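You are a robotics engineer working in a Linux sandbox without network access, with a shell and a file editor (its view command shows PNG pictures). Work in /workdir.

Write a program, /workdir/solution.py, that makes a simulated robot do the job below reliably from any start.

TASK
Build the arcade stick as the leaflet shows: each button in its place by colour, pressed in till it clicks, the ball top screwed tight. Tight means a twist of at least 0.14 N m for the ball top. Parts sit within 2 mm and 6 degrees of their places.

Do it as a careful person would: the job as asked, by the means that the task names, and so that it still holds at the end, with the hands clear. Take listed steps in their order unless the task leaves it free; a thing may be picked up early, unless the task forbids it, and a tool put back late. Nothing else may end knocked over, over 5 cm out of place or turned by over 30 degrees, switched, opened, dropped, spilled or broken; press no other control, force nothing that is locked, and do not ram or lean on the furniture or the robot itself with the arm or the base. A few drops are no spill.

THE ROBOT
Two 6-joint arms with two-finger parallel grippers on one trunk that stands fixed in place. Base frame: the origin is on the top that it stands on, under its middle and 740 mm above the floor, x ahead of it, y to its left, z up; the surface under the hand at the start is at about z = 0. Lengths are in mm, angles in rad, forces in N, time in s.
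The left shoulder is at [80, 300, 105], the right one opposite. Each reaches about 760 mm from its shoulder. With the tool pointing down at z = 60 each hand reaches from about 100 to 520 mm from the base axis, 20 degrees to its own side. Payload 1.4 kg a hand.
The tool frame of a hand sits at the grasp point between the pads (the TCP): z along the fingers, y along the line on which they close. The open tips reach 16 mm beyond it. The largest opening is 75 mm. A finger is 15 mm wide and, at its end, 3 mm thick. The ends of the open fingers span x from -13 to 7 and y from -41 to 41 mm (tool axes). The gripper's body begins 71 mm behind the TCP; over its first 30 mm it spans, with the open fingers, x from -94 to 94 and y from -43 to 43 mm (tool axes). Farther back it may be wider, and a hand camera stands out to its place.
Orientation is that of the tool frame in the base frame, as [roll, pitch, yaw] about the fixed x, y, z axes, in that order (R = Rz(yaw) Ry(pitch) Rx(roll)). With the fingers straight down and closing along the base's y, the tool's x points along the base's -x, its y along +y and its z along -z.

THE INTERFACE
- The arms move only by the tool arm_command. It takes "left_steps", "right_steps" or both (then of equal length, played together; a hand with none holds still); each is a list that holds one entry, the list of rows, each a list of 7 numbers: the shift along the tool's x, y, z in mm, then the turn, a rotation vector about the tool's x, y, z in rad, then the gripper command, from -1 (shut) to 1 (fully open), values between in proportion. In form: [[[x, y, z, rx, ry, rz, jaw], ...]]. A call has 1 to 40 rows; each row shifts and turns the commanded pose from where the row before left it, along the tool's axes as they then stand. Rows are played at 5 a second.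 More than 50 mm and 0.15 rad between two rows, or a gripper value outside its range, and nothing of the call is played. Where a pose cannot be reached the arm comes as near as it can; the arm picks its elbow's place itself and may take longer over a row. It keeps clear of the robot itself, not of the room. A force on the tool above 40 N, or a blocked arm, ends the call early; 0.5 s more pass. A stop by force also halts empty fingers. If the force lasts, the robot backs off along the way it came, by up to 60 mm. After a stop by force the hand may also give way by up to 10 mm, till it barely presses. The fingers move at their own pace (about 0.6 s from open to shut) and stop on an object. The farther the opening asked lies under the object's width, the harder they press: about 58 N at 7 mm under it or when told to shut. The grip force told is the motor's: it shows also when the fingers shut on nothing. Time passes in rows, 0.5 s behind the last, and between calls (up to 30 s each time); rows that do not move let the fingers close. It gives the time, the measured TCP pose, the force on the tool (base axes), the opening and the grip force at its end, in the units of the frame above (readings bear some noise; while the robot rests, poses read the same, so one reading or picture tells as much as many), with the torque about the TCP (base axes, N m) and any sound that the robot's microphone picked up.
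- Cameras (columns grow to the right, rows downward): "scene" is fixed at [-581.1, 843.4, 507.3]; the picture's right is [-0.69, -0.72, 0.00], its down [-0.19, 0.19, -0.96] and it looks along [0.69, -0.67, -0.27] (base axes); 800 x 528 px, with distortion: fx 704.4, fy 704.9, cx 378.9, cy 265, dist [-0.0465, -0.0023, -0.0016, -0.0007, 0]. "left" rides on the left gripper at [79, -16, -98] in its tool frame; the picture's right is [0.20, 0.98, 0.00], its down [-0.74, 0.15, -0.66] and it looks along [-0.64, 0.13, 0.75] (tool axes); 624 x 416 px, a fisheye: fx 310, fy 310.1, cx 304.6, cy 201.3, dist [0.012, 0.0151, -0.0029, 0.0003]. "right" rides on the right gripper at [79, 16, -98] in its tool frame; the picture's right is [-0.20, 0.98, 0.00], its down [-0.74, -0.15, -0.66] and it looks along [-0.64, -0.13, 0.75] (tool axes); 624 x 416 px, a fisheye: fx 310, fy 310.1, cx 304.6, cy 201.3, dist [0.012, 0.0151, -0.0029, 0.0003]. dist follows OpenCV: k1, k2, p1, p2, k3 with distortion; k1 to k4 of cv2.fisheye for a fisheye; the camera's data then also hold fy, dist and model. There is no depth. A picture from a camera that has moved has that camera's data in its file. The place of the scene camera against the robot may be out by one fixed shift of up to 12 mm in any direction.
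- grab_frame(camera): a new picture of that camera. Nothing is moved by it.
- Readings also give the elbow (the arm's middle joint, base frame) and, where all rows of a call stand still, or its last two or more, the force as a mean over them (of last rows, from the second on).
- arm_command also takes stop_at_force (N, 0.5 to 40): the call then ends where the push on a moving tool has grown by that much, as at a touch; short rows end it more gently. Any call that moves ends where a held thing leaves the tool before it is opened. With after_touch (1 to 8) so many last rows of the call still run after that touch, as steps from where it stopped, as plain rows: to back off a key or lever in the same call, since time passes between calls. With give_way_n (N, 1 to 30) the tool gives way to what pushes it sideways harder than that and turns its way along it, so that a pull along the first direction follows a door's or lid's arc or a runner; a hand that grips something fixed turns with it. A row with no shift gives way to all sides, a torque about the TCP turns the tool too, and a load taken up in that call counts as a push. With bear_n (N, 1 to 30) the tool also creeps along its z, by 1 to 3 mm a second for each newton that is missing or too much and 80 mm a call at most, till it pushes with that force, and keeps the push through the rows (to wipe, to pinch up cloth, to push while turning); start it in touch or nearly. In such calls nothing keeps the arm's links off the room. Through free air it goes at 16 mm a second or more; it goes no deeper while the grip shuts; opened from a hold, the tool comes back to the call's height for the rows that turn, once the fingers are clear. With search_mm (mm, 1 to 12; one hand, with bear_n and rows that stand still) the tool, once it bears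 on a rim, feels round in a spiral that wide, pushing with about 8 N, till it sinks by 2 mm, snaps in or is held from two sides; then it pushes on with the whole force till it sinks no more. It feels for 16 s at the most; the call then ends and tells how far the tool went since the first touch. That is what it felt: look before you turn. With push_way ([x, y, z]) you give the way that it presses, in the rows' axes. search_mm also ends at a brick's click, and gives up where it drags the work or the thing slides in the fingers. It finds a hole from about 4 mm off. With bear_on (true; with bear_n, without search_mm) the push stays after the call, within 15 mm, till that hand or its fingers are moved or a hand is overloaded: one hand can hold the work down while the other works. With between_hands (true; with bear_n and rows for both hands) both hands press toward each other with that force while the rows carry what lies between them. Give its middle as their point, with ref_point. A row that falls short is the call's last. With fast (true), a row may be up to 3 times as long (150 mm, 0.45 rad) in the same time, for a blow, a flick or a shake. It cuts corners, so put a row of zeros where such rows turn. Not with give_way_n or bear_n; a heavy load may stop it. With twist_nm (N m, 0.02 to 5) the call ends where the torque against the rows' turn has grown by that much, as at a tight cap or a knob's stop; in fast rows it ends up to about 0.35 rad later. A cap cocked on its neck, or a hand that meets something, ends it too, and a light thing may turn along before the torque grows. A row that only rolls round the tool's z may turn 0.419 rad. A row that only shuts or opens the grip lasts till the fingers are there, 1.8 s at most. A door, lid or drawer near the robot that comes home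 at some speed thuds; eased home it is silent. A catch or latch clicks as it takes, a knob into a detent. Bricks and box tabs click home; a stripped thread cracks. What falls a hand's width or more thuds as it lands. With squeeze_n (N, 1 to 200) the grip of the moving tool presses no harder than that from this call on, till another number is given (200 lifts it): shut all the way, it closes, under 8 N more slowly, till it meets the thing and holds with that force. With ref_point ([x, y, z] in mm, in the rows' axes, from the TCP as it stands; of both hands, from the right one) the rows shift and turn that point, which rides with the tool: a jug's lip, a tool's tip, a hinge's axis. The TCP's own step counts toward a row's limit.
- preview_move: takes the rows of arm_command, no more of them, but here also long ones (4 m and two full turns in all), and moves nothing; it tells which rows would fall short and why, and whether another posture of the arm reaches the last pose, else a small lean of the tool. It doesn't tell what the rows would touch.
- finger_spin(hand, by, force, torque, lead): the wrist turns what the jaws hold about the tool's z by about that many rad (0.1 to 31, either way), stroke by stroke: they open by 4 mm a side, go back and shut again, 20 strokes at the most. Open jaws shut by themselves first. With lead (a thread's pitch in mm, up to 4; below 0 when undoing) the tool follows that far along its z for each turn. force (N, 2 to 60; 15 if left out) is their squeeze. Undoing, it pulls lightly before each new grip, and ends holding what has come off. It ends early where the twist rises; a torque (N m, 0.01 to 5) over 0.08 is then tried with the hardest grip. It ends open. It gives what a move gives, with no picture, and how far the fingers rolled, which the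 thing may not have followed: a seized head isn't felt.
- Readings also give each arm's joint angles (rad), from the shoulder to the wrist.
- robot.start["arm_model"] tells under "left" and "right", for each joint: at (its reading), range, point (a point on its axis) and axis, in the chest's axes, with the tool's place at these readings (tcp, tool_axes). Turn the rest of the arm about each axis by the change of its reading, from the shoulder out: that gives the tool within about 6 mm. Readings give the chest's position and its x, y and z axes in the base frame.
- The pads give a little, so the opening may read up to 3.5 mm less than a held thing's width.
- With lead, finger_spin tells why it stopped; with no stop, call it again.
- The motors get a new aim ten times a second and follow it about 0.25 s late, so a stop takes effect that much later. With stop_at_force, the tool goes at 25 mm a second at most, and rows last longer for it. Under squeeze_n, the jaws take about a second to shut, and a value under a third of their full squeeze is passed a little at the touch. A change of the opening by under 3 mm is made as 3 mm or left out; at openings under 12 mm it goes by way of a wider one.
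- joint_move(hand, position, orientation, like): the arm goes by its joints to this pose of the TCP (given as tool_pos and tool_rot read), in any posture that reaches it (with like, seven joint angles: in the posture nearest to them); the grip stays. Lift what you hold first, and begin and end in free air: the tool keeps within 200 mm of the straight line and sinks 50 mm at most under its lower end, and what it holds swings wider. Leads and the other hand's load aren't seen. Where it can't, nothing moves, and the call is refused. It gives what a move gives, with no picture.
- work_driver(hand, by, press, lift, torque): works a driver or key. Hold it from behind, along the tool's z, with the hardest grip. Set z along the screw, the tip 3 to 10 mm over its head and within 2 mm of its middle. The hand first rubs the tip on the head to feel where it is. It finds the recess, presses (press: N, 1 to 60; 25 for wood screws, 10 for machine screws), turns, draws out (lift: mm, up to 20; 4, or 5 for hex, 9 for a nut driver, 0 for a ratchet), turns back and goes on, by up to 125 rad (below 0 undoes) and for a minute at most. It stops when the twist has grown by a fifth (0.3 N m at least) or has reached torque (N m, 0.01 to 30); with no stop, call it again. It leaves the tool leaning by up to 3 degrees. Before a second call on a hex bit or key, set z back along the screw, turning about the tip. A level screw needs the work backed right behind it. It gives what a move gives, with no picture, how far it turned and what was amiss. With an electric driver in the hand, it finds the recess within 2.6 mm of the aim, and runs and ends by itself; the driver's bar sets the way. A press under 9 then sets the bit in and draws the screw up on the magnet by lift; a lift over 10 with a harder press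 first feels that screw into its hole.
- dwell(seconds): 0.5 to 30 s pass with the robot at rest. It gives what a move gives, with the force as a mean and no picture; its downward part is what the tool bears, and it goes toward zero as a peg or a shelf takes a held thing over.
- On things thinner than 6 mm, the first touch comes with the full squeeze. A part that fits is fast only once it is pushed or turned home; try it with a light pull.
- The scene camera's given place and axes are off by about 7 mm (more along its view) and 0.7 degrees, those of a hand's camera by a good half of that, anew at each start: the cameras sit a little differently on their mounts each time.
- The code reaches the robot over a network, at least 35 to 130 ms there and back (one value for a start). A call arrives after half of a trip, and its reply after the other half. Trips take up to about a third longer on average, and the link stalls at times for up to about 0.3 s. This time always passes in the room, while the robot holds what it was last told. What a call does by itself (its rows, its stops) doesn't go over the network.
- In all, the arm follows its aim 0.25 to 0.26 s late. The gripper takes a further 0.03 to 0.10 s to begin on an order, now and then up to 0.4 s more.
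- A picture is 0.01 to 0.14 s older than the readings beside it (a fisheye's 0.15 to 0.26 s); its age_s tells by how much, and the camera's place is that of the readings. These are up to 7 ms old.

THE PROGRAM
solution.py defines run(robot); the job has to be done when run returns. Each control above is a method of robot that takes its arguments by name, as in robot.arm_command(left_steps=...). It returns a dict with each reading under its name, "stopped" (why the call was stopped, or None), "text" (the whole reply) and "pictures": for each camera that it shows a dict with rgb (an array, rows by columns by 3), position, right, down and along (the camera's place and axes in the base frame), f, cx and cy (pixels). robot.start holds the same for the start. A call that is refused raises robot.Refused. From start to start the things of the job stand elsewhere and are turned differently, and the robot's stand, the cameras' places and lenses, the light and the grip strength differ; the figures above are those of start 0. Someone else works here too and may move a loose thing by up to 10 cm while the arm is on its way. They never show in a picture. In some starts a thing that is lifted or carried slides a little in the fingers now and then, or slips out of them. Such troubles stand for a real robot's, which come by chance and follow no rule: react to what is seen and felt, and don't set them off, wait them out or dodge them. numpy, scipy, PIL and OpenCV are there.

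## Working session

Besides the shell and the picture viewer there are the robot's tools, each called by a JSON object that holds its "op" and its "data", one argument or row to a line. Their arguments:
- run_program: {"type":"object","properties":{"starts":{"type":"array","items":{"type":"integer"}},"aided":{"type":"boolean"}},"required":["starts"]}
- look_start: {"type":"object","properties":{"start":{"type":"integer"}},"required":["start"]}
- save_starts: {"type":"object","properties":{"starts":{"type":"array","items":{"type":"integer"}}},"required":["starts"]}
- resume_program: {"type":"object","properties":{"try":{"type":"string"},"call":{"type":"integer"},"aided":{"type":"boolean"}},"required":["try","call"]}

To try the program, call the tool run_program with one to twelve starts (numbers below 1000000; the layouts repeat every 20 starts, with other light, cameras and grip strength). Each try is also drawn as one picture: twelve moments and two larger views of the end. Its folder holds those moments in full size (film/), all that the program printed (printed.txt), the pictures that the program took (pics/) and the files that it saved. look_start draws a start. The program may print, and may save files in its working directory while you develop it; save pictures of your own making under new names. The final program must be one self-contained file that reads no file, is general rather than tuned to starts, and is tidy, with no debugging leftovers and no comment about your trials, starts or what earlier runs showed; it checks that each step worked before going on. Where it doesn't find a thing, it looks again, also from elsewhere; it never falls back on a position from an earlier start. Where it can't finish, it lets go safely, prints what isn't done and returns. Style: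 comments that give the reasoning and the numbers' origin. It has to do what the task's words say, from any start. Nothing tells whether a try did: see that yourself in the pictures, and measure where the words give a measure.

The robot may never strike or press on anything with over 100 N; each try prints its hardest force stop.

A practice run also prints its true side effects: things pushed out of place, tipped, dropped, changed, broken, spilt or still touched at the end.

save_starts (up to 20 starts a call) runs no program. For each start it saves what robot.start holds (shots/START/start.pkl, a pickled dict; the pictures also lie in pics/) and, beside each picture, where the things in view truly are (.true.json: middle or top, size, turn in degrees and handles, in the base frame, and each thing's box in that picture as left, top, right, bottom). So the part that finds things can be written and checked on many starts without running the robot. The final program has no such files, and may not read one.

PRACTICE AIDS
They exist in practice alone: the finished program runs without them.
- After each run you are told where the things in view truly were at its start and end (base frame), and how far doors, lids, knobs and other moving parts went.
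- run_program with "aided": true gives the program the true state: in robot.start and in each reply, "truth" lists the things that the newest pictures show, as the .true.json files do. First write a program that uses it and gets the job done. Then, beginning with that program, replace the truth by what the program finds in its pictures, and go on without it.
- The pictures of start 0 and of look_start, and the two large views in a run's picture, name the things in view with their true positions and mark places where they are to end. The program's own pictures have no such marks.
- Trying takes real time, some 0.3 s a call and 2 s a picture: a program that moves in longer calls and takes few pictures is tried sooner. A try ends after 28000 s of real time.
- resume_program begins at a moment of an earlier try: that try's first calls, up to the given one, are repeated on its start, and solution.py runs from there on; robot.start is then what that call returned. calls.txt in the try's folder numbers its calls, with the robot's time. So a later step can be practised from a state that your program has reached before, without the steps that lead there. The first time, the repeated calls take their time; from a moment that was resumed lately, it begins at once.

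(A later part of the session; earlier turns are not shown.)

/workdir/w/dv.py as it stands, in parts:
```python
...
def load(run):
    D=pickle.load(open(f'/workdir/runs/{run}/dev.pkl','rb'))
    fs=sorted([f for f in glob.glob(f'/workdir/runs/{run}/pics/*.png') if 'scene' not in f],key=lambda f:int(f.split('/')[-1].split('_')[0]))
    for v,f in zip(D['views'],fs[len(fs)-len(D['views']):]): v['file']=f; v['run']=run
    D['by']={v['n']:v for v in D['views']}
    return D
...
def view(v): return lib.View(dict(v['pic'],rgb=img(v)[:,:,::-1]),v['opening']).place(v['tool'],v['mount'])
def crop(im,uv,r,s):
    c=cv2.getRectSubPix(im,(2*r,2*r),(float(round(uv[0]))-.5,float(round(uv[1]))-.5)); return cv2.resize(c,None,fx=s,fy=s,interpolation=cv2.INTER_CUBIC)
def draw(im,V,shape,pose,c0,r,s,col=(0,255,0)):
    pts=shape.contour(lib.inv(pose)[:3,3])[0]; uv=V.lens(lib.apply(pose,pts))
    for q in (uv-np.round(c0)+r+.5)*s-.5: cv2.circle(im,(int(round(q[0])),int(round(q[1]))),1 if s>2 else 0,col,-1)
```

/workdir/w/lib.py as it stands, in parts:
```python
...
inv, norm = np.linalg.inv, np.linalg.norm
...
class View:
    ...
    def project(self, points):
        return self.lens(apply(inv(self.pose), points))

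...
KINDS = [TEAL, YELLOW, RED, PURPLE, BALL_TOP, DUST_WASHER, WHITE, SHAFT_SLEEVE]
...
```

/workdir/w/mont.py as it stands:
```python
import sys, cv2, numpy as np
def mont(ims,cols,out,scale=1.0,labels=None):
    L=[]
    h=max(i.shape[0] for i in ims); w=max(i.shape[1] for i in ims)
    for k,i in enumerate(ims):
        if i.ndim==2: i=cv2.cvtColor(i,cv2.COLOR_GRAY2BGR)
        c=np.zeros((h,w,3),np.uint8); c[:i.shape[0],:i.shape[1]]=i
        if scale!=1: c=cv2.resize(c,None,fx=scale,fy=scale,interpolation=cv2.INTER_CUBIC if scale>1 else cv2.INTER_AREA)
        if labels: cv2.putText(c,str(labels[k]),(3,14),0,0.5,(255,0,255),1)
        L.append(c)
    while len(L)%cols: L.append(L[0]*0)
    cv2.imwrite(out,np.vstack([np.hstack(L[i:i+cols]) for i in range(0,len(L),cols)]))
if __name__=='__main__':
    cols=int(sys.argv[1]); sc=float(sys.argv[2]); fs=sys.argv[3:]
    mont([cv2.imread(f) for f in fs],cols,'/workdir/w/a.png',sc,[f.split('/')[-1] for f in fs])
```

{"op": "run_program", "data": {
  "starts": [140,141,142,143,144,145,146,147,148,149],
  "aided": true
}}

```text
start 140: the program ran to its end; ended at 2802 s after 1961 calls; force stops 0; side effects: none; picture: runs/023_start140/film.png
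truly, at the start (base frame, mm): shaft sleeve middle [196.0, 156.0, 6.0], turned 91.0 degrees; dust washer middle [245.0, 206.0, 12.0], turned -90.0 degrees; teal button middle [497.0, 108.0, 19.0], turned -38.0 degrees; yellow button middle [379.0, -302.0, 20.0], turned 8.0 degrees; red button middle [320.0, 256.0, 20.0], turned 73.0 degrees; purple button middle [305.0, -204.0, 20.0], turned -90.0 degrees; red button middle [451.0, -229.0, 20.0], turned -147.0 degrees; purple button middle [488.0, 242.0, 20.0], turned 60.0 degrees; yellow button middle [240.0, -348.0, 18.0], turned -6.0 degrees; teal button middle [403.0, 187.0, 20.0], turned 64.0 degrees; small white button middle [388.0, 244.0, 20.0], turned -18.0 degrees; small white button middle [547.0, -372.0, 16.0], turned -42.0 degrees; ball top middle [370.0, -204.0, 21.0], turned -90.0 degrees; microfibre cloth middle [335.0, 462.0, 15.0], its own corners [[419.0, 430.0, 9.0], [357.0, 485.0, 1.0], [215.0, 510.0, 1.0], [357.0, 359.0, 1.0]], 26% lying open; arcade stick case middle [350.0, -14.0, 48.0], turned -90.0 degrees; arcade kit mat middle [350.0, -14.0, 7.0], turned -90.0 degrees
truly, at the end (base frame, mm): shaft sleeve middle [196.0, 156.0, 6.0], turned 91.0 degrees; dust washer middle [245.0, 206.0, 12.0], turned -90.0 degrees; teal button middle [497.0, 108.0, 19.0], turned -38.0 degrees; yellow button middle [379.0, -302.0, 20.0], turned 8.0 degrees; red button middle [320.0, 256.0, 20.0], turned 73.0 degrees; purple button middle [305.0, -204.0, 20.0], turned -90.0 degrees; red button middle [451.0, -229.0, 20.0], turned -147.0 degrees; purple button middle [488.0, 242.0, 20.0], turned 60.0 degrees; yellow button middle [240.0, -348.0, 18.0], turned -6.0 degrees; teal button middle [403.0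, 187.0, 20.0], turned 64.0 degrees; small white button middle [507.0, 153.0, 13.0], turned -62.0 degrees; small white button middle [416.0, 8.0, 48.0], turned 3.0 degrees; ball top middle [370.0, -204.0, 21.0], turned -90.0 degrees; microfibre cloth middle [335.0, 462.0, 15.0], its own corners [[419.0, 430.0, 9.0], [357.0, 485.0, 1.0], [215.0, 510.0, 1.0], [357.0, 359.0, 1.0]], 26% lying open; arcade stick case middle [350.0, -14.0, 48.0], turned -90.0 degrees; arcade kit mat middle [350.0, -14.0, 7.0], turned -90.0 degrees
white button: dropped on purpose
white button: none is to be seen where a hand can take it
white button: none is to be seen where a hand can take it
white button: none is to be seen where a hand can take it
white button: none is to be seen where a hand can take it
white button: none is to be seen where a hand can take it
white button: none is to be seen where a hand can take it
white button: none is to be seen where a hand can take it
white button: none is to be seen where a hand can take it
white button: none is to be seen where a hand can take it
white button: none is to be seen where a hand can take it
white button: none is to be seen where a hand can take it
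Stopped: too many tries. Not done: white button, teal button, yellow button, red button, purple button, red button, purple button, yellow button, teal button, shaft sleeve, dust washer, ball top.

start 141: the program ran to its end; ended at 1284 s after 788 calls; force stops 0; side effects: none; picture: runs/023_start141/film.png
truly, at the start (base frame, mm): shaft sleeve middle [386.0, 276.0, 17.0], turned -178.0 degrees; dust washer middle [245.0, 206.0, 12.0], turned -90.0 degrees; teal button middle [430.0, 176.0, 20.0], turned -90.0 degrees; yellow button middle [390.0, -298.0, 20.0], turned 45.0 degrees; red button middle [276.0, 310.0, 19.0], turned 74.0 degrees; purple button middle [305.0, -204.0, 20.0], turned -90.0 degrees; red button middle [483.0, -193.0, 20.0], turned -102.0 degrees; purple button middle [484.0, 312.0, 19.0], turned -74.0 degrees; yellow button middle [289.0, -273.0, 20.0], turned -135.0 degrees; teal button middle [363.0, 185.0, 20.0], turned 14.0 degrees; small white button middle [403.0, 240.0, 20.0], turned -20.0 degrees; small white button middle [530.0, -286.0, 16.0], turned 120.0 degrees; ball top middle [370.0, -204.0, 21.0], turned -90.0 degrees; microfibre cloth middle [335.0, 462.0, 15.0], its own corners [[419.0, 430.0, 9.0], [357.0, 485.0, 1.0], [215.0, 510.0, 1.0], [357.0, 359.0, 1.0]], 26% lying open; arcade stick case middle [350.0, -14.0, 48.0], turned -90.0 degrees; arcade kit mat middle [350.0, -14.0, 7.0], turned -90.0 degrees
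truly, at the end (base frame, mm): shaft sleeve middle [346.0, 74.0, 69.0], turned 103.0 degrees; dust washer middle [346.0, 74.0, 57.0], turned -98.0 degrees; teal button middle [354.0, -10.0, 48.0], turned -118.0 degrees; yellow button middle [367.0, -47.0, 48.0], turned 60.0 degrees; red button middle [367.0, -84.0, 48.0], turned -46.0 degrees; purple button middle [326.0, -47.0, 48.0], turned -60.0 degrees; red button middle [313.0, -10.0, 48.0], turned -73.0 degrees; purple button middle [360.0, -121.0, 48.0], turned 151.0 degrees; yellow button middle [326.0, -84.0, 48.0], turned 141.0 degrees; teal button middle [319.0, -121.0, 48.0], turned -29.0 degrees; small white button middle [416.0, -30.0, 48.0], turned 1.0 degrees; small white button middle [416.0, 8.0, 48.0], turned 151.0 degrees; ball top middle [346.0, 74.0, 99.0], turned -17.0 degrees; microfibre cloth middle [335.0, 462.0, 15.0], its own corners [[419.0, 430.0, 9.0], [357.0, 485.0, 1.0], [215.0, 510.0, 1.0], [357.0, 359.0, 1.0]], 26% lying open; arcade stick case middle [350.0, -14.0, 48.0], turned -90.0 degrees
white button: dropped on purpose
yellow button: dropped on purpose
yellow button: dropped on purpose
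yellow button: the right arm stopped: stopped in row 5 (right hand): the held thing left the tool; the commanded pose is now the measured one
shaft sleeve: dropped on purpose
dust washer: dropped on purpose
ball top: dropped on purpose
The arcade stick is built.

start 142: the program ran to its end; ended at 1427 s after 893 calls; force stops 0; side effects: none; picture: runs/023_start142/film.png
truly, at the start (base frame, mm): shaft sleeve middle [390.0, 286.0, 17.0], turned -42.0 degrees; dust washer middle [245.0, 206.0, 12.0], turned -90.0 degrees; teal button middle [476.0, 186.0, 20.0], turned 40.0 degrees; yellow button middle [357.0, -311.0, 20.0], turned -76.0 degrees; red button middle [304.0, 314.0, 18.0], turned 28.0 degrees; purple button middle [313.0, -204.0, 20.0], turned -94.0 degrees; red button middle [428.0, -222.0, 20.0], turned -112.0 degrees; purple button middle [486.0, 274.0, 20.0], turned -99.0 degrees; yellow button middle [228.0, -301.0, 20.0], turned -146.0 degrees; teal button middle [345.0, 187.0, 20.0], turned 47.0 degrees; small white button middle [370.0, 241.0, 20.0], turned -90.0 degrees; small white button middle [447.0, -292.0, 20.0], turned 114.0 degrees; ball top middle [370.0, -204.0, 21.0], turned -90.0 degrees; microfibre cloth middle [335.0, 462.0, 15.0], its own corners [[419.0, 430.0, 9.0], [357.0, 485.0, 1.0], [215.0, 510.0, 1.0], [357.0, 359.0, 1.0]], 26% lying open; arcade stick case middle [350.0, -14.0, 48.0], turned -90.0 degrees; arcade kit mat middle [350.0, -14.0, 7.0], turned -90.0 degrees
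truly, at the end (base frame, mm): shaft sleeve middle [390.0, 286.0, 17.0], turned -42.0 degrees; dust washer middle [245.0, 206.0, 12.0], turned -90.0 degrees; teal button middle [476.0, 186.0, 20.0], turned 40.0 degrees; yellow button middle [357.0, -311.0, 20.0], turned -76.0 degrees; red button middle [304.0, 314.0, 18.0], turned 28.0 degrees; purple button middle [313.0, -204.0, 20.0], turned -94.0 degrees; red button middle [428.0, -222.0, 20.0], turned -112.0 degrees; purple button middle [486.0, 274.0, 20.0], turned -99.0 degrees; yellow button middle [228.0, -301.0, 20.0], turned -146.0 degrees; teal button middle [345.0, 187.0, 20.0], turned 47.0 degrees; small white button middle [518.0, 71.0, 16.0], turned 165.0 degrees; small white button middle [416.0, 8.0, 48.0], turned 159.0 degrees; ball top middle [370.0, -204.0, 21.0], turned -90.0 degrees; microfibre cloth middle [335.0, 462.0, 15.0], its own corners [[419.0, 430.0, 9.0], [357.0, 485.0, 1.0], [215.0, 510.0, 1.0], [357.0, 359.0, 1.0]], 26% lying open; arcade stick case middle [350.0, -14.0, 48.0], turned -90.0 degrees
white button: dropped on purpose
white button: none is to be seen where a hand can take it
white button: none is to be seen where a hand can take it
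white button: none is to be seen where a hand can take it
white button: none is to be seen where a hand can take it
white button: none is to be seen where a hand can take it
white button: none is to be seen where a hand can take it
white button: none is to be seen where a hand can take it
white button: none is to be seen where a hand can take it
white button: none is to be seen where a hand can take it
white button: none is to be seen where a hand can take it
white button: none is to be seen where a hand can take it
white button: none is to be seen where a hand can take it
Stopped: too many tries. Not done: white button, teal button, yellow button, red button, purple button, red button, purple button, yellow button, teal button, shaft sleeve, dust washer, ball top.

start 143: the program ran to its end; ended at 1187 s after 769 calls; force stops 0; side effects: none; picture: runs/023_start143/film.png
truly, at the start (base frame, mm): shaft sleeve middle [268.0, 123.0, 17.0], turned -63.0 degrees; dust washer middle [195.0, 156.0, 12.0], turned -90.0 degrees; teal button middle [415.0, 122.0, 20.0], turned 44.0 degrees; yellow button middle [320.0, -319.0, 20.0], turned -90.0 degrees; red button middle [257.0, 273.0, 16.0], turned -3.0 degrees; purple button middle [152.0, -222.0, 18.0], turned -131.0 degrees; red button middle [385.0, -254.0, 20.0], turned -90.0 degrees; purple button middle [427.0, 189.0, 20.0], turned -28.0 degrees; yellow button middle [226.0, -331.0, 20.0], turned -57.0 degrees; teal button middle [315.0, 126.0, 20.0], turned -90.0 degrees; small white button middle [329.0, 210.0, 20.0], turned -23.0 degrees; small white button middle [396.0, -327.0, 20.0], turned 16.0 degrees; ball top middle [320.0, -254.0, 21.0], turned -90.0 degrees; microfibre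 cloth middle [285.0, 412.0, 15.0], its own corners [[369.0, 380.0, 9.0], [307.0, 435.0, 1.0], [165.0, 460.0, 1.0], [307.0, 309.0, 1.0]], 26% lying open; arcade stick case middle [300.0, -64.0, 48.0], turned -90.0 degrees; arcade stick leaflet middle [562.0, -69.0, 133.0], turned -90.0 degrees
truly, at the end (base frame, mm): shaft sleeve middle [296.0, 24.0, 69.0], turned -121.0 degrees; dust washer middle [296.0, 24.0, 57.0], turned -90.0 degrees; teal button middle [269.0, -171.0, 48.0], turned 15.0 degrees; yellow button middle [317.0, -97.0, 48.0], turned -75.0 degrees; red button middle [263.0, -60.0, 48.0], turned -93.0 degrees; purple button middle [276.0, -97.0, 48.0], turned -165.0 degrees; red button middle [317.0, -134.0, 48.0], turned -45.0 degrees; purple button middle [310.0, -171.0, 48.0], turned -72.0 degrees; yellow button middle [276.0, -134.0, 48.0], turned 3.0 degrees; teal button middle [304.0, -60.0, 48.0], turned -134.0 degrees; small white button middle [366.0, -80.0, 48.0], turned -53.0 degrees; small white button middle [366.0, -42.0, 48.0], turned 62.0 degrees; ball top middle [454.0, -113.0, 17.0], turned -127.0 degrees; microfibre cloth middle [285.0, 412.0, 15.0], its own corners [[369.0, 380.0, 9.0], [307.0, 435.0, 1.0], [165.0, 460.0, 1.0], [307.0, 309.0, 1.0]], 26% lying open; arcade stick case middle [300.0, -64.0, 48.0], turned -90.0 degrees; arcade kit mat middle [300.0, -64.0, 7.0], turned -90.0 degrees
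red button: dropped on purpose
purple button: dropped on purpose
red button: dropped on purpose
shaft sleeve: dropped on purpose
dust washer: dropped on purpose
ball top: dropped on purpose
ball top: none is to be seen where a hand can take it
ball top: none is to be seen where a hand can take it
ball top: none is to be seen where a hand can take it
ball top: none is to be seen where a hand can take it
ball top: none is to be seen where a hand can take it
ball top: none is to be seen where a hand can take it
ball top: none is to be seen where a hand can take it
ball top: none is to be seen where a hand can take it
ball top: none is to be seen where a hand can take it
ball top: none is to be seen where a hand can take it
ball top: none is to be seen where a hand can take it
Stopped: too many tries. Not done: ball top.

start 144: the program ran to its end; ended at 1310 s after 809 calls; force stops 0; side effects: none; picture: runs/023_start144/film.png
truly, at the start (base frame, mm): shaft sleeve middle [416.0, 415.0, 13.0], turned -123.0 degrees; dust washer middle [195.0, 306.0, 12.0], turned -90.0 degrees; teal button middle [437.0, 256.0, 20.0], turned 62.0 degrees; yellow button middle [321.0, -302.0, 16.0], turned 136.0 degrees; red button middle [248.0, 321.0, 20.0], turned -4.0 degrees; purple button middle [255.0, -104.0, 20.0], turned -90.0 degrees; red button middle [385.0, -104.0, 20.0], turned -90.0 degrees; purple button middle [432.0, 330.0, 20.0], turned 153.0 degrees; yellow button middle [185.0, -145.0, 20.0], turned 50.0 degrees; teal button middle [315.0, 276.0, 20.0], turned -90.0 degrees; small white button middle [332.0, 324.0, 20.0], turned 178.0 degrees; small white button middle [414.0, -291.0, 16.0], turned -141.0 degrees; ball top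 middle [320.0, -104.0, 21.0], turned -90.0 degrees; arcade stick case middle [300.0, 86.0, 48.0], turned -90.0 degrees; arcade stick leaflet middle [581.0, 117.0, 133.0], turned -91.0 degrees; arcade kit mat middle [300.0, 86.0, 7.0], turned -90.0 degrees
truly, at the end (base frame, mm): shaft sleeve middle [296.0, 174.0, 69.0], turned -135.0 degrees; dust washer middle [297.0, 174.0, 57.0], turned 127.0 degrees; teal button middle [269.0, -21.0, 48.0], turned 0.0 degrees; yellow button middle [317.0, 53.0, 48.0], turned -163.0 degrees; red button middle [317.0, 16.0, 48.0], turned -20.0 degrees; purple button middle [276.0, 53.0, 48.0], turned -60.0 degrees; red button middle [263.0, 90.0, 48.0], turned -113.0 degrees; purple button middle [310.0, -21.0, 48.0], turned 123.0 degrees; yellow button middle [276.0, 16.0, 48.0], turned 68.0 degrees; teal button middle [304.0, 90.0, 48.0], turned -28.0 degrees; small white button middle [366.0, 108.0, 48.0], turned -177.0 degrees; small white button middle [366.0, 70.0, 48.0], turned 133.0 degrees; ball top middle [296.0, 174.0, 99.0], turned 5.0 degrees; microfibre cloth middle [285.0, 562.0, 15.0], its own corners [[369.0, 530.0, 9.0], [307.0, 585.0, 1.0], [165.0, 610.0, 1.0], [307.0, 459.0, 1.0]], 26% lying open; arcade stick case middle [300.0, 86.0, 48.0], turned -90.0 degrees; arcade kit mat middle [300.0, 86.0, 7.0], turned -90.0 degrees
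white button: dropped on purpose
white button: no click was heard
white button: held as it is, it cannot be brought to its place
white button: the right arm stopped: out of reach
white button: the right arm stopped: out of reach
white button: the right arm stopped: out of reach
white button: the left arm stopped: stopped in row 5 (left hand): the held thing left the tool; the commanded pose is now the measured one
teal button: dropped on purpose
purple button: dropped on purpose
shaft sleeve: dropped on purpose
dust washer: dropped on purpose
ball top: dropped on purpose
The arcade stick is built.

start 145: the program ran to its end; ended at 795 s after 474 calls; force stops 0; side effects: none; picture: runs/023_start145/film.png
truly, at the start (base frame, mm): shaft sleeve middle [232.0, 248.0, 17.0], turned 60.0 degrees; dust washer middle [245.0, 306.0, 12.0], turned -90.0 degrees; teal button middle [430.0, 276.0, 20.0], turned -90.0 degrees; yellow button middle [401.0, -232.0, 20.0], turned 174.0 degrees; red button middle [335.0, 354.0, 20.0], turned -63.0 degrees; purple button middle [305.0, -104.0, 20.0], turned -90.0 degrees; red button middle [435.0, -104.0, 20.0], turned -90.0 degrees; purple button middle [483.0, 367.0, 20.0], turned 64.0 degrees; yellow button middle [277.0, -201.0, 20.0], turned 87.0 degrees; teal button middle [350.0, 287.0, 20.0], turned -30.0 degrees; small white button middle [405.0, 387.0, 20.0], turned -95.0 degrees; small white button middle [523.0, -219.0, 16.0], turned 6.0 degrees; ball top middle [370.0, -104.0, 21.0], turned -90.0 degrees; arcade stick case middle [350.0, 86.0, 48.0], turned -90.0 degrees; arcade stick leaflet middle [624.0, 179.0, 133.0], turned -89.0 degrees; arcade kit mat middle [350.0, 86.0,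 7.0], turned -90.0 degrees
truly, at the end (base frame, mm): shaft sleeve middle [232.0, 248.0, 17.0], turned 60.0 degrees; dust washer middle [245.0, 306.0, 12.0], turned -90.0 degrees; teal button middle [354.0, 90.0, 48.0], turned -106.0 degrees; yellow button middle [424.0, -170.0, 20.0], turned 176.0 degrees; red button middle [367.0, 16.0, 48.0], turned -93.0 degrees; purple button middle [305.0, -104.0, 20.0], turned -90.0 degrees; red button middle [417.0, -106.0, 20.0], turned -10.0 degrees; purple button middle [360.0, -21.0, 48.0], turned -11.0 degrees; yellow button middle [367.0, 53.0, 48.0], turned 132.0 degrees; teal button middle [350.0, 287.0, 20.0], turned -30.0 degrees; small white button middle [416.0, 70.0, 48.0], turned -94.0 degrees; small white button middle [416.0, 108.0, 48.0], turned 38.0 degrees; ball top middle [370.0, -104.0, 21.0], turned -90.0 degrees; microfibre cloth middle [335.0, 562.0, 15.0], its own corners [[419.0, 530.0, 9.0], [357.0, 585.0, 1.0], [215.0, 610.0, 1.0], [357.0, 459.0, 1.0]], 26% lying open; arcade stick case middle [350.0, 86.0, 48.0], turned -90.0 degrees; arcade stick leaflet middle [624.0, 179.0, 133.0], turned -89.0 degrees
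yellow button: dropped on purpose
red button: dropped on purpose
red button: dropped on purpose
red button: none is to be seen where a hand can take it
red button: none is to be seen where a hand can take it
red button: none is to be seen where a hand can take it
red button: none is to be seen where a hand can take it
red button: none is to be seen where a hand can take it
red button: none is to be seen where a hand can take it
red button: none is to be seen where a hand can take it
red button: none is to be seen where a hand can take it
red button: none is to be seen where a hand can take it
red button: none is to be seen where a hand can take it
red button: none is to be seen where a hand can take it
Stopped: too many tries. Not done: red button, purple button, yellow button, teal button, shaft sleeve, dust washer, ball top.

start 146: the program ran to its end; ended at 1357 s after 794 calls; force stops 0; side effects: none; picture: runs/023_start146/film.png
truly, at the start (base frame, mm): shaft sleeve middle [201.0, 356.0, 13.0], turned 73.0 degrees; dust washer middle [245.0, 306.0, 12.0], turned -90.0 degrees; teal button middle [496.0, 186.0, 19.0], turned -150.0 degrees; yellow button middle [392.0, -219.0, 20.0], turned 171.0 degrees; red button middle [305.0, 341.0, 20.0], turned -90.0 degrees; purple button middle [305.0, -104.0, 20.0], turned -90.0 degrees; red button middle [435.0, -104.0, 20.0], turned -90.0 degrees; purple button middle [435.0, 341.0, 20.0], turned -90.0 degrees; yellow button middle [283.0, -216.0, 20.0], turned 78.0 degrees; teal button middle [365.0, 276.0, 20.0], turned -90.0 degrees; small white button middle [370.0, 341.0, 20.0], turned -90.0 degrees; small white button middle [557.0, -193.0, 16.0], turned 12.0 degrees;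 ball top middle [370.0, -104.0, 21.0], turned -90.0 degrees; arcade stick case middle [350.0, 86.0, 48.0], turned -90.0 degrees; arcade kit mat middle [350.0, 86.0, 7.0], turned -90.0 degrees; microfibre cloth middle [335.0, 562.0, 15.0], its own corners [[419.0, 530.0, 9.0], [357.0, 585.0, 1.0], [215.0, 610.0, 1.0], [357.0, 459.0, 1.0]], 26% lying open
truly, at the end (base frame, mm): shaft sleeve middle [201.0, 356.0, 13.0], turned 73.0 degrees; dust washer middle [245.0, 306.0, 12.0], turned -90.0 degrees; teal button middle [496.0, 186.0, 19.0], turned -150.0 degrees; yellow button middle [392.0, -219.0, 20.0], turned 170.0 degrees; red button middle [305.0, 341.0, 20.0], turned -90.0 degrees; purple button middle [305.0, -104.0, 20.0], turned -90.0 degrees; red button middle [435.0, -104.0, 20.0], turned -90.0 degrees; purple button middle [435.0, 341.0, 20.0], turned -90.0 degrees; yellow button middle [283.0, -216.0, 20.0], turned 78.0 degrees; teal button middle [365.0, 276.0, 20.0], turned -90.0 degrees; small white button middle [416.0, 108.0, 48.0], turned -120.0 degrees; small white button middle [673.0, -162.0, 13.0], turned -11.0 degrees; ball top middle [370.0, -104.0, 21.0], turned -90.0 degrees; microfibre cloth middle [335.0, 562.0, 15.0], its own corners [[419.0, 530.0, 9.0], [357.0, 585.0, 1.0], [215.0, 610.0, 1.0], [357.0, 459.0, 1.0]], 26% lying open; arcade stick case middle [350.0, 86.0, 48.0], turned -90.0 degrees; arcade kit mat middle [350.0, 86.0, 7.0], turned -90.0 degrees
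white button: dropped on purpose
white button: none is to be seen where a hand can take it
white button: none is to be seen where a hand can take it
white button: none is to be seen where a hand can take it
white button: none is to be seen where a hand can take it
white button: none is to be seen where a hand can take it
white button: none is to be seen where a hand can take it
white button: none is to be seen where a hand can take it
white button: none is to be seen where a hand can take it
white button: none is to be seen where a hand can take it
white button: none is to be seen where a hand can take it
white button: none is to be seen where a hand can take it
Stopped: too many tries. Not done: white button, teal button, yellow button, red button, purple button, red button, purple button, yellow button, teal button, shaft sleeve, dust washer, ball top.

start 147: the program ran to its end; ended at 1199 s after 748 calls; force stops 0; side effects: none; picture: runs/023_start147/film.png
truly, at the start (base frame, mm): shaft sleeve middle [484.0, 289.0, 17.0], turned 137.0 degrees; dust washer middle [245.0, 206.0, 12.0], turned -90.0 degrees; teal button middle [430.0, 176.0, 20.0], turned -90.0 degrees; yellow button middle [382.0, -289.0, 20.0], turned -76.0 degrees; red button middle [259.0, 274.0, 20.0], turned 136.0 degrees; purple button middle [305.0, -204.0, 20.0], turned -90.0 degrees; red button middle [474.0, -215.0, 20.0], turned -12.0 degrees; purple button middle [435.0, 241.0, 20.0], turned -90.0 degrees; yellow button middle [268.0, -345.0, 18.0], turned 109.0 degrees; teal button middle [365.0, 176.0, 20.0], turned -90.0 degrees; small white button middle [370.0, 241.0, 20.0], turned -90.0 degrees; small white button middle [472.0, -288.0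, 20.0], turned 15.0 degrees; ball top middle [370.0, -204.0, 21.0], turned -90.0 degrees; microfibre cloth middle [335.0, 462.0, 15.0], its own corners [[419.0, 430.0, 9.0], [357.0, 485.0, 1.0], [215.0, 510.0, 1.0], [357.0, 359.0, 1.0]], 26% lying open; arcade stick case middle [350.0, -14.0, 48.0], turned -90.0 degrees; arcade kit mat middle [350.0, -14.0, 7.0], turned -90.0 degrees
truly, at the end (base frame, mm): shaft sleeve middle [484.0, 289.0, 17.0], turned 137.0 degrees; dust washer middle [245.0, 206.0, 12.0], turned -90.0 degrees; teal button middle [430.0, 176.0, 20.0], turned -90.0 degrees; yellow button middle [367.0, -47.0, 48.0], turned -46.0 degrees; red button middle [313.0, -10.0, 48.0], turned -89.0 degrees; purple button middle [360.0, -121.0, 48.0], turned -150.0 degrees; red button middle [367.0, -84.0, 48.0], turned 3.0 degrees; purple button middle [326.0, -47.0, 48.0], turned -137.0 degrees; yellow button middle [335.0, -186.0, 20.0], turned 121.0 degrees; teal button middle [354.0, -10.0, 48.0], turned -151.0 degrees; small white button middle [416.0, 8.0, 48.0], turned -120.0 degrees; small white button middle [416.0, -30.0, 48.0], turned 44.0 degrees; ball top middle [370.0, -204.0, 21.0], turned -90.0 degrees; microfibre cloth middle [335.0, 462.0, 15.0], its own corners [[419.0, 430.0, 9.0], [357.0, 485.0, 1.0], [215.0, 510.0, 1.0], [357.0, 359.0, 1.0]], 26% lying open; arcade stick case middle [350.0, -14.0, 48.0], turned -90.0 degrees
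teal button: dropped on purpose
purple button: the left arm stopped: stopped in row 5 (left hand): the held thing left the tool; the commanded pose is now the measured one
red button: dropped on purpose
red button: it has been moved
red button: it has been moved
red button: it has been moved
red button: it has been moved
red button: it has been moved
red button: it has been moved
red button: it has been moved
red button: it has been moved
yellow button: dropped on purpose
yellow button: none is to be seen where a hand can take it
yellow button: none is to be seen where a hand can take it
yellow button: none is to be seen where a hand can take it
yellow button: none is to be seen where a hand can take it
yellow button: none is to be seen where a hand can take it
yellow button: none is to be seen where a hand can take it
yellow button: none is to be seen where a hand can take it
yellow button: none is to be seen where a hand can take it
yellow button: none is to be seen where a hand can take it
yellow button: none is to be seen where a hand can take it
yellow button: none is to be seen where a hand can take it
Stopped: too many tries. Not done: yellow button, teal button, shaft sleeve, dust washer, ball top.

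start 148: the program ran to its end; ended at 844 s after 495 calls; force stops 0; side effects: none; picture: runs/023_start148/film.png
truly, at the start (base frame, mm): shaft sleeve middle [194.0, 220.0, 6.0], turned -93.0 degrees; dust washer middle [245.0, 306.0, 12.0], turned -90.0 degrees; teal button middle [430.0, 276.0, 20.0], turned -90.0 degrees; yellow button middle [370.0, -169.0, 20.0], turned -90.0 degrees; red button middle [264.0, 359.0, 20.0], turned 115.0 degrees; purple button middle [204.0, -59.0, 19.0], turned -87.0 degrees; red button middle [435.0, -104.0, 20.0], turned -90.0 degrees; purple button middle [427.0, 384.0, 20.0], turned 84.0 degrees; yellow button middle [282.0, -214.0, 20.0], turned -45.0 degrees; teal button middle [365.0, 276.0, 20.0], turned -90.0 degrees; small white button middle [370.0, 341.0, 20.0], turned -90.0 degrees; small white button middle [435.0, -169.0, 20.0], turned -90.0 degrees; ball top middle [332.0, -110.0, 21.0], turned 149.0 degrees; arcade stick case middle [350.0, 86.0, 48.0], turned -90.0 degrees; arcade kit mat middle [350.0, 86.0, 7.0], turned -90.0 degrees; arcade stick leaflet middle [612.0, 108.0, 133.0], turned -89.0 degrees
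truly, at the end (base frame, mm): shaft sleeve middle [194.0, 220.0, 6.0], turned -93.0 degrees; dust washer middle [245.0, 306.0, 12.0], turned -90.0 degrees; teal button middle [430.0, 276.0, 20.0], turned -90.0 degrees; yellow button middle [370.0, -169.0, 20.0], turned -90.0 degrees; red button middle [313.0, 90.0, 48.0], turned 55.0 degrees; purple button middle [232.0, 106.0, 20.0], turned 177.0 degrees; red button middle [367.0, 16.0, 48.0], turned -116.0 degrees; purple button middle [360.0, -21.0, 48.0], turned 21.0 degrees; yellow button middle [367.0, 53.0, 48.0], turned -15.0 degrees; teal button middle [354.0, 90.0, 48.0], turned -105.0 degrees; small white button middle [416.0, 108.0, 48.0], turned -149.0 degrees; small white button middle [416.0, 70.0, 48.0], turned -60.0 degrees; ball top middle [332.0, -110.0, 21.0], turned 149.0 degrees; microfibre cloth middle [335.0, 562.0, 15.0], its own corners [[419.0, 530.0, 9.0], [357.0, 585.0, 1.0], [215.0, 610.0, 1.0], [357.0, 459.0, 1.0]], 26% lying open; arcade stick case middle [350.0, 86.0, 48.0], turned -90.0 degrees; arcade kit mat middle [350.0, 86.0, 7.0], turned -90.0 degrees
purple button: dropped on purpose
purple button: it has been moved
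purple button: it has been moved
purple button: dropped on purpose
purple button: none is to be seen where a hand can take it
purple button: none is to be seen where a hand can take it
purple button: none is to be seen where a hand can take it
purple button: none is to be seen where a hand can take it
purple button: none is to be seen where a hand can take it
purple button: none is to be seen where a hand can take it
purple button: none is to be seen where a hand can take it
Stopped: too many tries. Not done: purple button, yellow button, teal button, shaft sleeve, dust washer, ball top.

start 149: the program ran to its end; ended at 1649 s after 1002 calls; force stops 4, the hardest at 56 N; side effects: none; picture: runs/023_start149/film.png
truly, at the start (base frame, mm): shaft sleeve middle [390.0, 291.0, 17.0], turned 90.0 degrees; dust washer middle [245.0, 206.0, 12.0], turned -90.0 degrees; teal button middle [430.0, 176.0, 20.0], turned -90.0 degrees; yellow button middle [405.0, -343.0, 18.0], turned 119.0 degrees; red button middle [313.0, 261.0, 20.0], turned 172.0 degrees; purple button middle [305.0, -204.0, 20.0], turned -90.0 degrees; red button middle [435.0, -204.0, 20.0], turned -90.0 degrees; purple button middle [500.0, 231.0, 18.0], turned -137.0 degrees; yellow button middle [314.0, -379.0, 16.0], turned 162.0 degrees; teal button middle [365.0, 176.0, 20.0], turned -90.0 degrees; small white button middle [370.0, 241.0, 20.0], turned -90.0 degrees; small white button middle [432.0, -286.0, 20.0], turned 127.0 degrees; ball top middle [370.0, -204.0, 21.0], turned -90.0 degrees; microfibre cloth middle [335.0, 462.0, 15.0], its own corners [[419.0, 430.0, 9.0], [357.0, 485.0, 1.0], [215.0, 510.0, 1.0], [357.0, 359.0, 1.0]], 26% lying open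; arcade stick case middle [350.0, -14.0, 48.0], turned -90.0 degrees; arcade kit mat middle [350.0, -14.0, 7.0], turned -90.0 degrees
truly, at the end (base frame, mm): shaft sleeve middle [346.0, 74.0, 69.0], turned 73.0 degrees; dust washer middle [346.0, 74.0, 57.0], turned -99.0 degrees; teal button middle [319.0, -121.0, 48.0], turned -77.0 degrees; yellow button middle [367.0, -47.0, 48.0], turned -167.0 degrees; red button middle [367.0, -84.0, 48.0], turned 124.0 degrees; purple button middle [360.0, -121.0, 48.0], turned -90.0 degrees; red button middle [313.0, -10.0, 48.0], turned -36.0 degrees; purple button middle [326.0, -47.0, 48.0], turned -96.0 degrees; yellow button middle [326.0, -84.0, 48.0], turned -14.0 degrees; teal button middle [354.0, -10.0, 48.0], turned -118.0 degrees; small white button middle [416.0, -30.0, 48.0], turned -84.0 degrees; small white button middle [416.0, 8.0, 48.0], turned 172.0 degrees; ball top middle [347.0, 74.0, 99.0], turned -71.0 degrees; microfibre cloth middle [335.0, 462.0, 15.0], its own corners [[419.0, 430.0, 9.0], [357.0, 485.0, 1.0], [215.0, 510.0, 1.0], [357.0, 359.0, 1.0]], 26% lying open; arcade stick case middle [350.0, -14.0, 48.0], turned -90.0 degrees
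white button: dropped on purpose
teal button: the left arm stopped: stopped in row 5 (left hand): the held thing left the tool; the commanded pose is now the measured one
yellow button: the right arm stopped: stopped in row 4 (right hand): the held thing left the tool; the commanded pose is now the measured one
purple button: dropped on purpose
red button: dropped on purpose
purple button: it has been moved
purple button: it does not go into its place
purple button: the left arm stopped: stopped in row 4 (left hand): the force on the tool passed its limit at 46 N (the readings are from after the stop); the commanded pose is now the measured one
purple button: the left arm stopped: stopped in row 4 (left hand): the force on the tool passed its limit at 56 N (the readings are from after the stop); the commanded pose is now the measured one
purple button: the left arm stopped: stopped in row 6 (left hand): the force on the tool passed its limit at 48 N (the readings are from after the stop); the commanded pose is now the measured one
purple button: the left arm stopped: stopped in row 6 (left hand): the force on the tool passed its limit at 50 N (the readings are from after the stop); the commanded pose is now the measured one
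yellow button: it does not go into its place
shaft sleeve: dropped on purpose
dust washer: dropped on purpose
ball top: dropped on purpose
The arcade stick is built.
```

```bash
cd /workdir; for s in 145 147 148; do echo "== $s"; f=runs/023_start$s/dev.txt; n=$(grep -n "none is to be" -m1 $f | cut -d: -f1); sed -n "$((n-7)),$((n+4))p" $f | sed "s/np.float64//g" | cut -c1-130; done
```

```text
== 145
[292 810s]  meas red b v282 d360 True 1.68 [420.0, -108.0, 19.0] tilt 81/85 err [-0.9, -1.1, -0.7]
[292 810s]  travel R [421.0, -121.0, 60.0] pitch -0.81 roll 0.00 j6 -1.6 slack 0.47
[294 818s]  meas red b v294 d174 True 1.66 [419.0, -110.0, 18.0] tilt 80/85 err [1.6, 0.3, -2.1]
[294 818s]  travel R [418.0, -127.0, 54.0] pitch 0.89 roll -0.00 j6 1.0 slack 0.74
[296 826s]  meas red b v296 d141 True 1.02 [419.0, -121.0, 21.0] tilt 101/85 err [-12.1, -2.5, 0.6]
[296 826s]  travel R [421.0, -119.0, 55.0] pitch 0.73 roll 0.00 j6 1.3 slack 0.71
[298 830s]  meas red b v298 d137 False 0.74 [419.0, -121.0, 21.0] tilt 76/85 err [-12.3, -0.1, 0.6]
[298 830s] TROUBLE in fetch none is to be seen where a hand can take it
[298 830s]   recover
[311 850s]  travel R [310.0, 85.0, 95.0] pitch 0.30 roll 0.00 j6 -0.4 slack 0.36
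[313 856s]  in_place False [ 17. -70.  -8.]
[313 856s]  meas red b v303 d360 True 1.67 [420.0, -108.0, 19.0] tilt 84/85 err [0.0, -1.3, -0.9]
== 147
[579 1385s] TROUBLE in insert dropped on purpose
[579 1385s]   recover
[592 1401s]  travel R [327.0, -91.0, 95.0] pitch 0.30 roll 0.00 j6 0.1 slack 0.59
[594 1404s]  in_place False [ 17. -33.  -8.]
[594 1405s]  meas yello v586 d345 True 1.93 [341.0, -185.0, 20.0] tilt 15/0 err [1.9, -1.6, -0.2]
[594 1405s]  travel R [336.0, -196.0, 66.0] pitch 0.46 roll -0.20 j6 1.9 slack 0.14
[596 1409s]  meas yello v596 d160 True 1.58 [340.0, -188.0, 20.0] tilt 1/0 err [0.2, 0.8, 0.0]
[596 1409s] TROUBLE in fetch none is to be seen where a hand can take it
[596 1409s]   recover
[609 1426s]  travel R [325.0, -87.0, 95.0] pitch 0.30 roll 0.00 j6 -0.4 slack 0.57
[611 1431s]  in_place False [ 17. -33.  -8.]
[611 1431s]  meas yello v603 d344 True 1.90 [339.0, -186.0, 20.0] tilt 9/0 err [1.8, 0.7, 0.0]
== 148
[388 1101s]    > arm_command {} [249.2, 63.7, 126.2] F [-1.2, 1.8, -1.4] M [-0.03, 0.03, 0.0] w 52.8 0.0 ['heard: thud'] 
[388 1101s] DROPPED at [247.0, 53.0, 128.0]
[388 1101s] TROUBLE in insert dropped on purpose
[388 1101s]   recover
[401 1120s]  travel L [332.0, 52.0, 95.0] pitch 0.30 roll 0.00 j6 -0.1 slack 0.53
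[403 1125s]  in_place False [  10. -107.   -8.]
[403 1125s]  meas purpl v391 d331 True 1.63 [245.0, 102.0, 20.0] tilt 100/85 err [-1.4, 0.1, 0.4]
[403 1125s] TROUBLE in fetch none is to be seen where a hand can take it
[403 1125s]   recover
[416 1143s]  travel L [330.0, 49.0, 95.0] pitch 0.30 roll 0.00 j6 0.4 slack 0.49
[418 1149s]  in_place False [  10. -107.   -8.]
[418 1149s] TROUBLE in fetch none is to be seen where a hand can take it
```

```bash
cd /workdir; cat w/dv.py w/pv.py w/devhook.py
```

```text
import pickle,cv2,numpy as np,glob
from mont import mont
import lib
np.set_printoptions(precision=2,suppress=True,linewidth=200)
def load(run):
    D=pickle.load(open(f'/workdir/runs/{run}/dev.pkl','rb'))
    fs=sorted([f for f in glob.glob(f'/workdir/runs/{run}/pics/*.png') if 'scene' not in f],key=lambda f:int(f.split('/')[-1].split('_')[0]))
    for v,f in zip(D['views'],fs[len(fs)-len(D['views']):]): v['file']=f; v['run']=run
    D['by']={v['n']:v for v in D['views']}
    return D
def img(v): return cv2.imread(v['file'])
def view(v): return lib.View(dict(v['pic'],rgb=img(v)[:,:,::-1]),v['opening']).place(v['tool'],v['mount'])
def crop(im,uv,r,s):
    c=cv2.getRectSubPix(im,(2*r,2*r),(float(round(uv[0]))-.5,float(round(uv[1]))-.5)); return cv2.resize(c,None,fx=s,fy=s,interpolation=cv2.INTER_CUBIC)
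def draw(im,V,shape,pose,c0,r,s,col=(0,255,0)):
    pts=shape.contour(lib.inv(pose)[:3,3])[0]; uv=V.lens(lib.apply(pose,pts))
    for q in (uv-np.round(c0)+r+.5)*s-.5: cv2.circle(im,(int(round(q[0])),int(round(q[1]))),1 if s>2 else 0,col,-1)
"""pv.py run:n ... : panel fit + held part outline as logged"""
import sys; from dv import *; from lib import *
ims=[]; C={}
for a in sys.argv[1:]:
    run,n=a.split(':'); D=C.setdefault(run,None) or load(run); C[run]=D; v=D['by'][int(n)]; V=view(v); im=img(v)
    R=[r for r in D['rec'] if r['what']=='locate' and r['n']==int(n)]
    if R:
        r=R[0]; kind=[k for k in KINDS if k.name==r['kind']][0]
        for q in V.project(apply(r['case'],np.vstack([PRINT[0],OUTLINE[0]]))): cv2.circle(im,tuple(np.round(q).astype(int)),0,(0,0,255),-1)
        P=inv(v['mount'])@r['held']
        for q in V.lens(apply(P,kind.shape.contour(inv(P)[:3,3],True)[0])): cv2.circle(im,tuple(np.round(q).astype(int)),0,(0,255,0),-1)
    cv2.putText(im,a,(5,410),0,.5,(255,255,255)); ims.append(im)
while len(ims)%2: ims.append(0*ims[0])
cv2.imwrite('o.png',np.vstack([np.hstack(ims[i:i+2]) for i in range(0,len(ims),2)]))
# ---- development only
import pickle as _pk, time as _tm, builtins as _bi, traceback as _tb
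np.set_printoptions(precision=2,suppress=True,linewidth=200)
_LOGF=open('dev.txt','w'); _T0=_tm.time(); _N=[0]; _VIEWS=[]
def log(*a):
    _bi.print(f'[{_N[0]} {_tm.time()-_T0:.0f}s]',*a,file=_LOGF,flush=True)
class Spy:
    def __init__(s,r): s.r=r; s.start=r.start; s.Refused=r.Refused; s.truth=r.start.get('truth'); s.pic=None; s.calls=[]; s.loud=False; s.tag='prep'
    def __getattr__(s,n):
        def f(**k):
            r=getattr(s.r,n)(**k); _N[0]+=1
            if r.get('truth'): s.truth=r['truth']
            if n=='grab_frame': s.pic=r['pictures'][k['camera']]
            else:
                s.calls.append((_N[0],n,k,{a:b for a,b in r.items() if a not in('pictures','truth')}))
                extra=[l for l in r['text'].split('\n') if not l.startswith(('left_','right_','time','chest','head','left joints','right joints'))]
                h='left' if 'left_steps' in k or k.get('hand')=='left' else 'right'
                if extra or r.get('stopped') or s.loud: log('   >',n,{a:b for a,b in k.items() if 'steps' not in a},r.get(h+'_tool_pos'),'F',r.get(h+'_wrist_force'),'M',r.get(h+'_moment'),'w',r.get(h+'_gripper_width'),r.get(h+'_grasp_force'),extra,r.get('stopped') or '')
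            return r
        return f
_look=Arm.look
def _look2(self,*a,**k):
    v=_look(self,*a,**k); v.n=_N[0]
    _VIEWS.append(dict(n=_N[0],h=self.name,pic={a:b for a,b in self.robot.pic.items() if a!='rgb'},tool=v.tool,mount=self.mount,opening=v.opening,truth=self.robot.truth,motors=self.aim.copy(),errors=self.errors.copy(),where=[f.name for f in _tb.extract_stack()[-5:-1]],tag=getattr(self.robot,'tag',None)))
    return v
Arm.look=_look2
def dev_save(robot,**k): _pk.dump(dict(views=_VIEWS,calls=robot.calls,start={a:b for a,b in robot.start.items() if a!='pictures'},**k),open('dev.pkl','wb'))
```

```bash
cd /workdir; for s in 140 142 143 146; do echo "== $s"; f=runs/023_start$s/dev.txt; head -1 $f | sed "s/np.float64//g" | cut -c1-150;  n=$(grep -n "none is to be" -m1 $f | cut -d: -f1); sed -n "$((n-6)),$((n))p" $f | sed "s/np.float64//g" | cut -c1-130; done
cat > w/pc.py <<'EOF'
"""pc.py run:n:x,y,z ... : crops round a place"""
import sys; from dv import *; from lib import *
ims=[]; C={}
for a in sys.argv[1:]:
    run,n,p=a.split(':'); D=C.setdefault(run,None) or load(run); C[run]=D; v=D['by'][int(n)]; V=view(v); im=img(v)
    uv=V.project(np.array([[float(x) for x in p.split(',')]]))[0]; c=crop(im,uv,80,2)
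    for r in D['rec']:
        if r['what']=='measure' and r['n']==int(n):
            kind=[k for k in KINDS if k.name==r['kind']][0]; draw(c,V,kind.shape,inv(V.pose)@r['raw'],uv,80,2)
    cv2.putText(c,run[-3:]+':'+n,(5,312),0,.5,(255,255,255)); ims.append(c)
while len(ims)%4: ims.append(0*ims[0])
cv2.imwrite('o.png',np.vstack([np.hstack(ims[i:i+4]) for i in range(0,len(ims),4)]))
EOF
cd w; python3 pc.py 023_start145:294:419,-108,20 023_start145:296:419,-108,20 023_start145:298:419,-108,20 023_start147:596:340,-188,20 023_start148:391:245,102,20 && echo ok
```

```text
== 140
[59 128s]  meas dust  v4 d369 True 1.56 [242.0, 204.0, 12.0] tilt 3/0 err [0.9, 0.8, 0.4]
[241 601s]  travel R [399.0, -22.0, 119.0] pitch 0.11 roll -0.20 j6 0.6 slack 0.24
[243 630s]  meas white v243 d154 False 0.57 [408.0, -25.0, 72.0] tilt 2/0 err [-31.9, -0.1, 24.3]
[243 630s]  SEARCH
[248 664s]  meas white v248 d320 True 1.25 [406.0, -35.0, 72.0] tilt 27/0 err [-25.5, 33.9, 24.4]
[256 675s]  travel R [403.0, -46.0, 117.0] pitch 0.66 roll 0.06 j6 0.4 slack 0.88
[258 679s]  meas white v258 d147 False 0.47 [406.0, -35.0, 72.0] tilt 105/0 err [-39.5, -15.6, 24.4]
[258 679s] TROUBLE in fetch none is to be seen where a hand can take it
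== 142
[59 130s]  meas dust  v6 d352 True 1.74 [251.0, 207.0, 12.0] tilt 2/0 err [0.3, -0.5, 0.2]
[139 296s]  travel R [411.0, -44.0, 117.0] pitch 0.71 roll 0.04 j6 0.4 slack 0.91
[141 301s]  meas white v141 d154 False 0.36 [415.0, -33.0, 72.0] tilt 167/0 err [-40.8, -14.7, 24.2]
[141 301s]  SEARCH
[146 311s]  meas white v146 d325 True 1.27 [417.0, -35.0, 72.0] tilt 29/0 err [-29.2, 34.3, 24.2]
[154 321s]  travel R [406.0, -45.0, 116.0] pitch 0.65 roll 0.21 j6 -0.6 slack 0.98
[156 326s]  meas white v156 d156 False 0.60 [417.0, -35.0, 72.0] tilt 102/0 err [-2.0, -45.0, 24.2]
[156 326s] TROUBLE in fetch none is to be seen where a hand can take it
== 143
[59 132s]  meas dust  v4 d353 True 1.69 [205.0, 155.0, 12.0] tilt 5/0 err [1.1, -0.4, 0.2]
[613 1529s]  travel R [304.0, 18.0, 130.0] pitch 0.30 roll 0.00 j6 0.2 slack 0.31
[615 1535s]   ball None 0.14 [154. -49. -39.] Mz 
[615 1535s]  in_place False [154. -49. -39.]
[615 1535s]  meas ball  v607 d385 True 1.72 [464.0, -113.0, 20.0] tilt 8/124 err [0.6, 3.0, 2.7]
[615 1535s]  travel R [460.0, -113.0, 53.0] pitch 0.40 roll 0.00 j6 -0.4 slack 0.64
[617 1540s]  meas ball  v617 d153 True 1.90 [464.0, -113.0, 18.0] tilt 2/124 err [-2.5, -0.5, 0.9]
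[617 1540s] TROUBLE in fetch none is to be seen where a hand can take it
== 146
[59 128s]  meas dust  v8 d373 True 1.76 [247.0, 305.0, 13.0] tilt 6/0 err [0.6, -0.1, 0.6]
[150 308s]  travel L [398.0, 73.0, 118.0] pitch 0.47 roll 0.21 j6 -0.1 slack 0.78
[152 314s]  meas white v152 d163 False 0.56 [411.0, 74.0, 73.0] tilt 94/0 err [21.2, -25.7, 24.7]
[152 314s]  SEARCH
[157 322s]  meas white v157 d313 True 1.50 [410.0, 72.0, 73.0] tilt 25/0 err [29.5, 19.2, 24.5]
[165 334s]  travel L [404.0, 80.0, 118.0] pitch 0.53 roll 0.08 j6 -0.7 slack 0.71
[167 360s]  meas white v167 d159 False 0.56 [410.0, 72.0, 73.0] tilt 1/0 err [31.8, -15.1, 24.5]
[167 360s] TROUBLE in fetch none is to be seen where a hand can take it
ok
```

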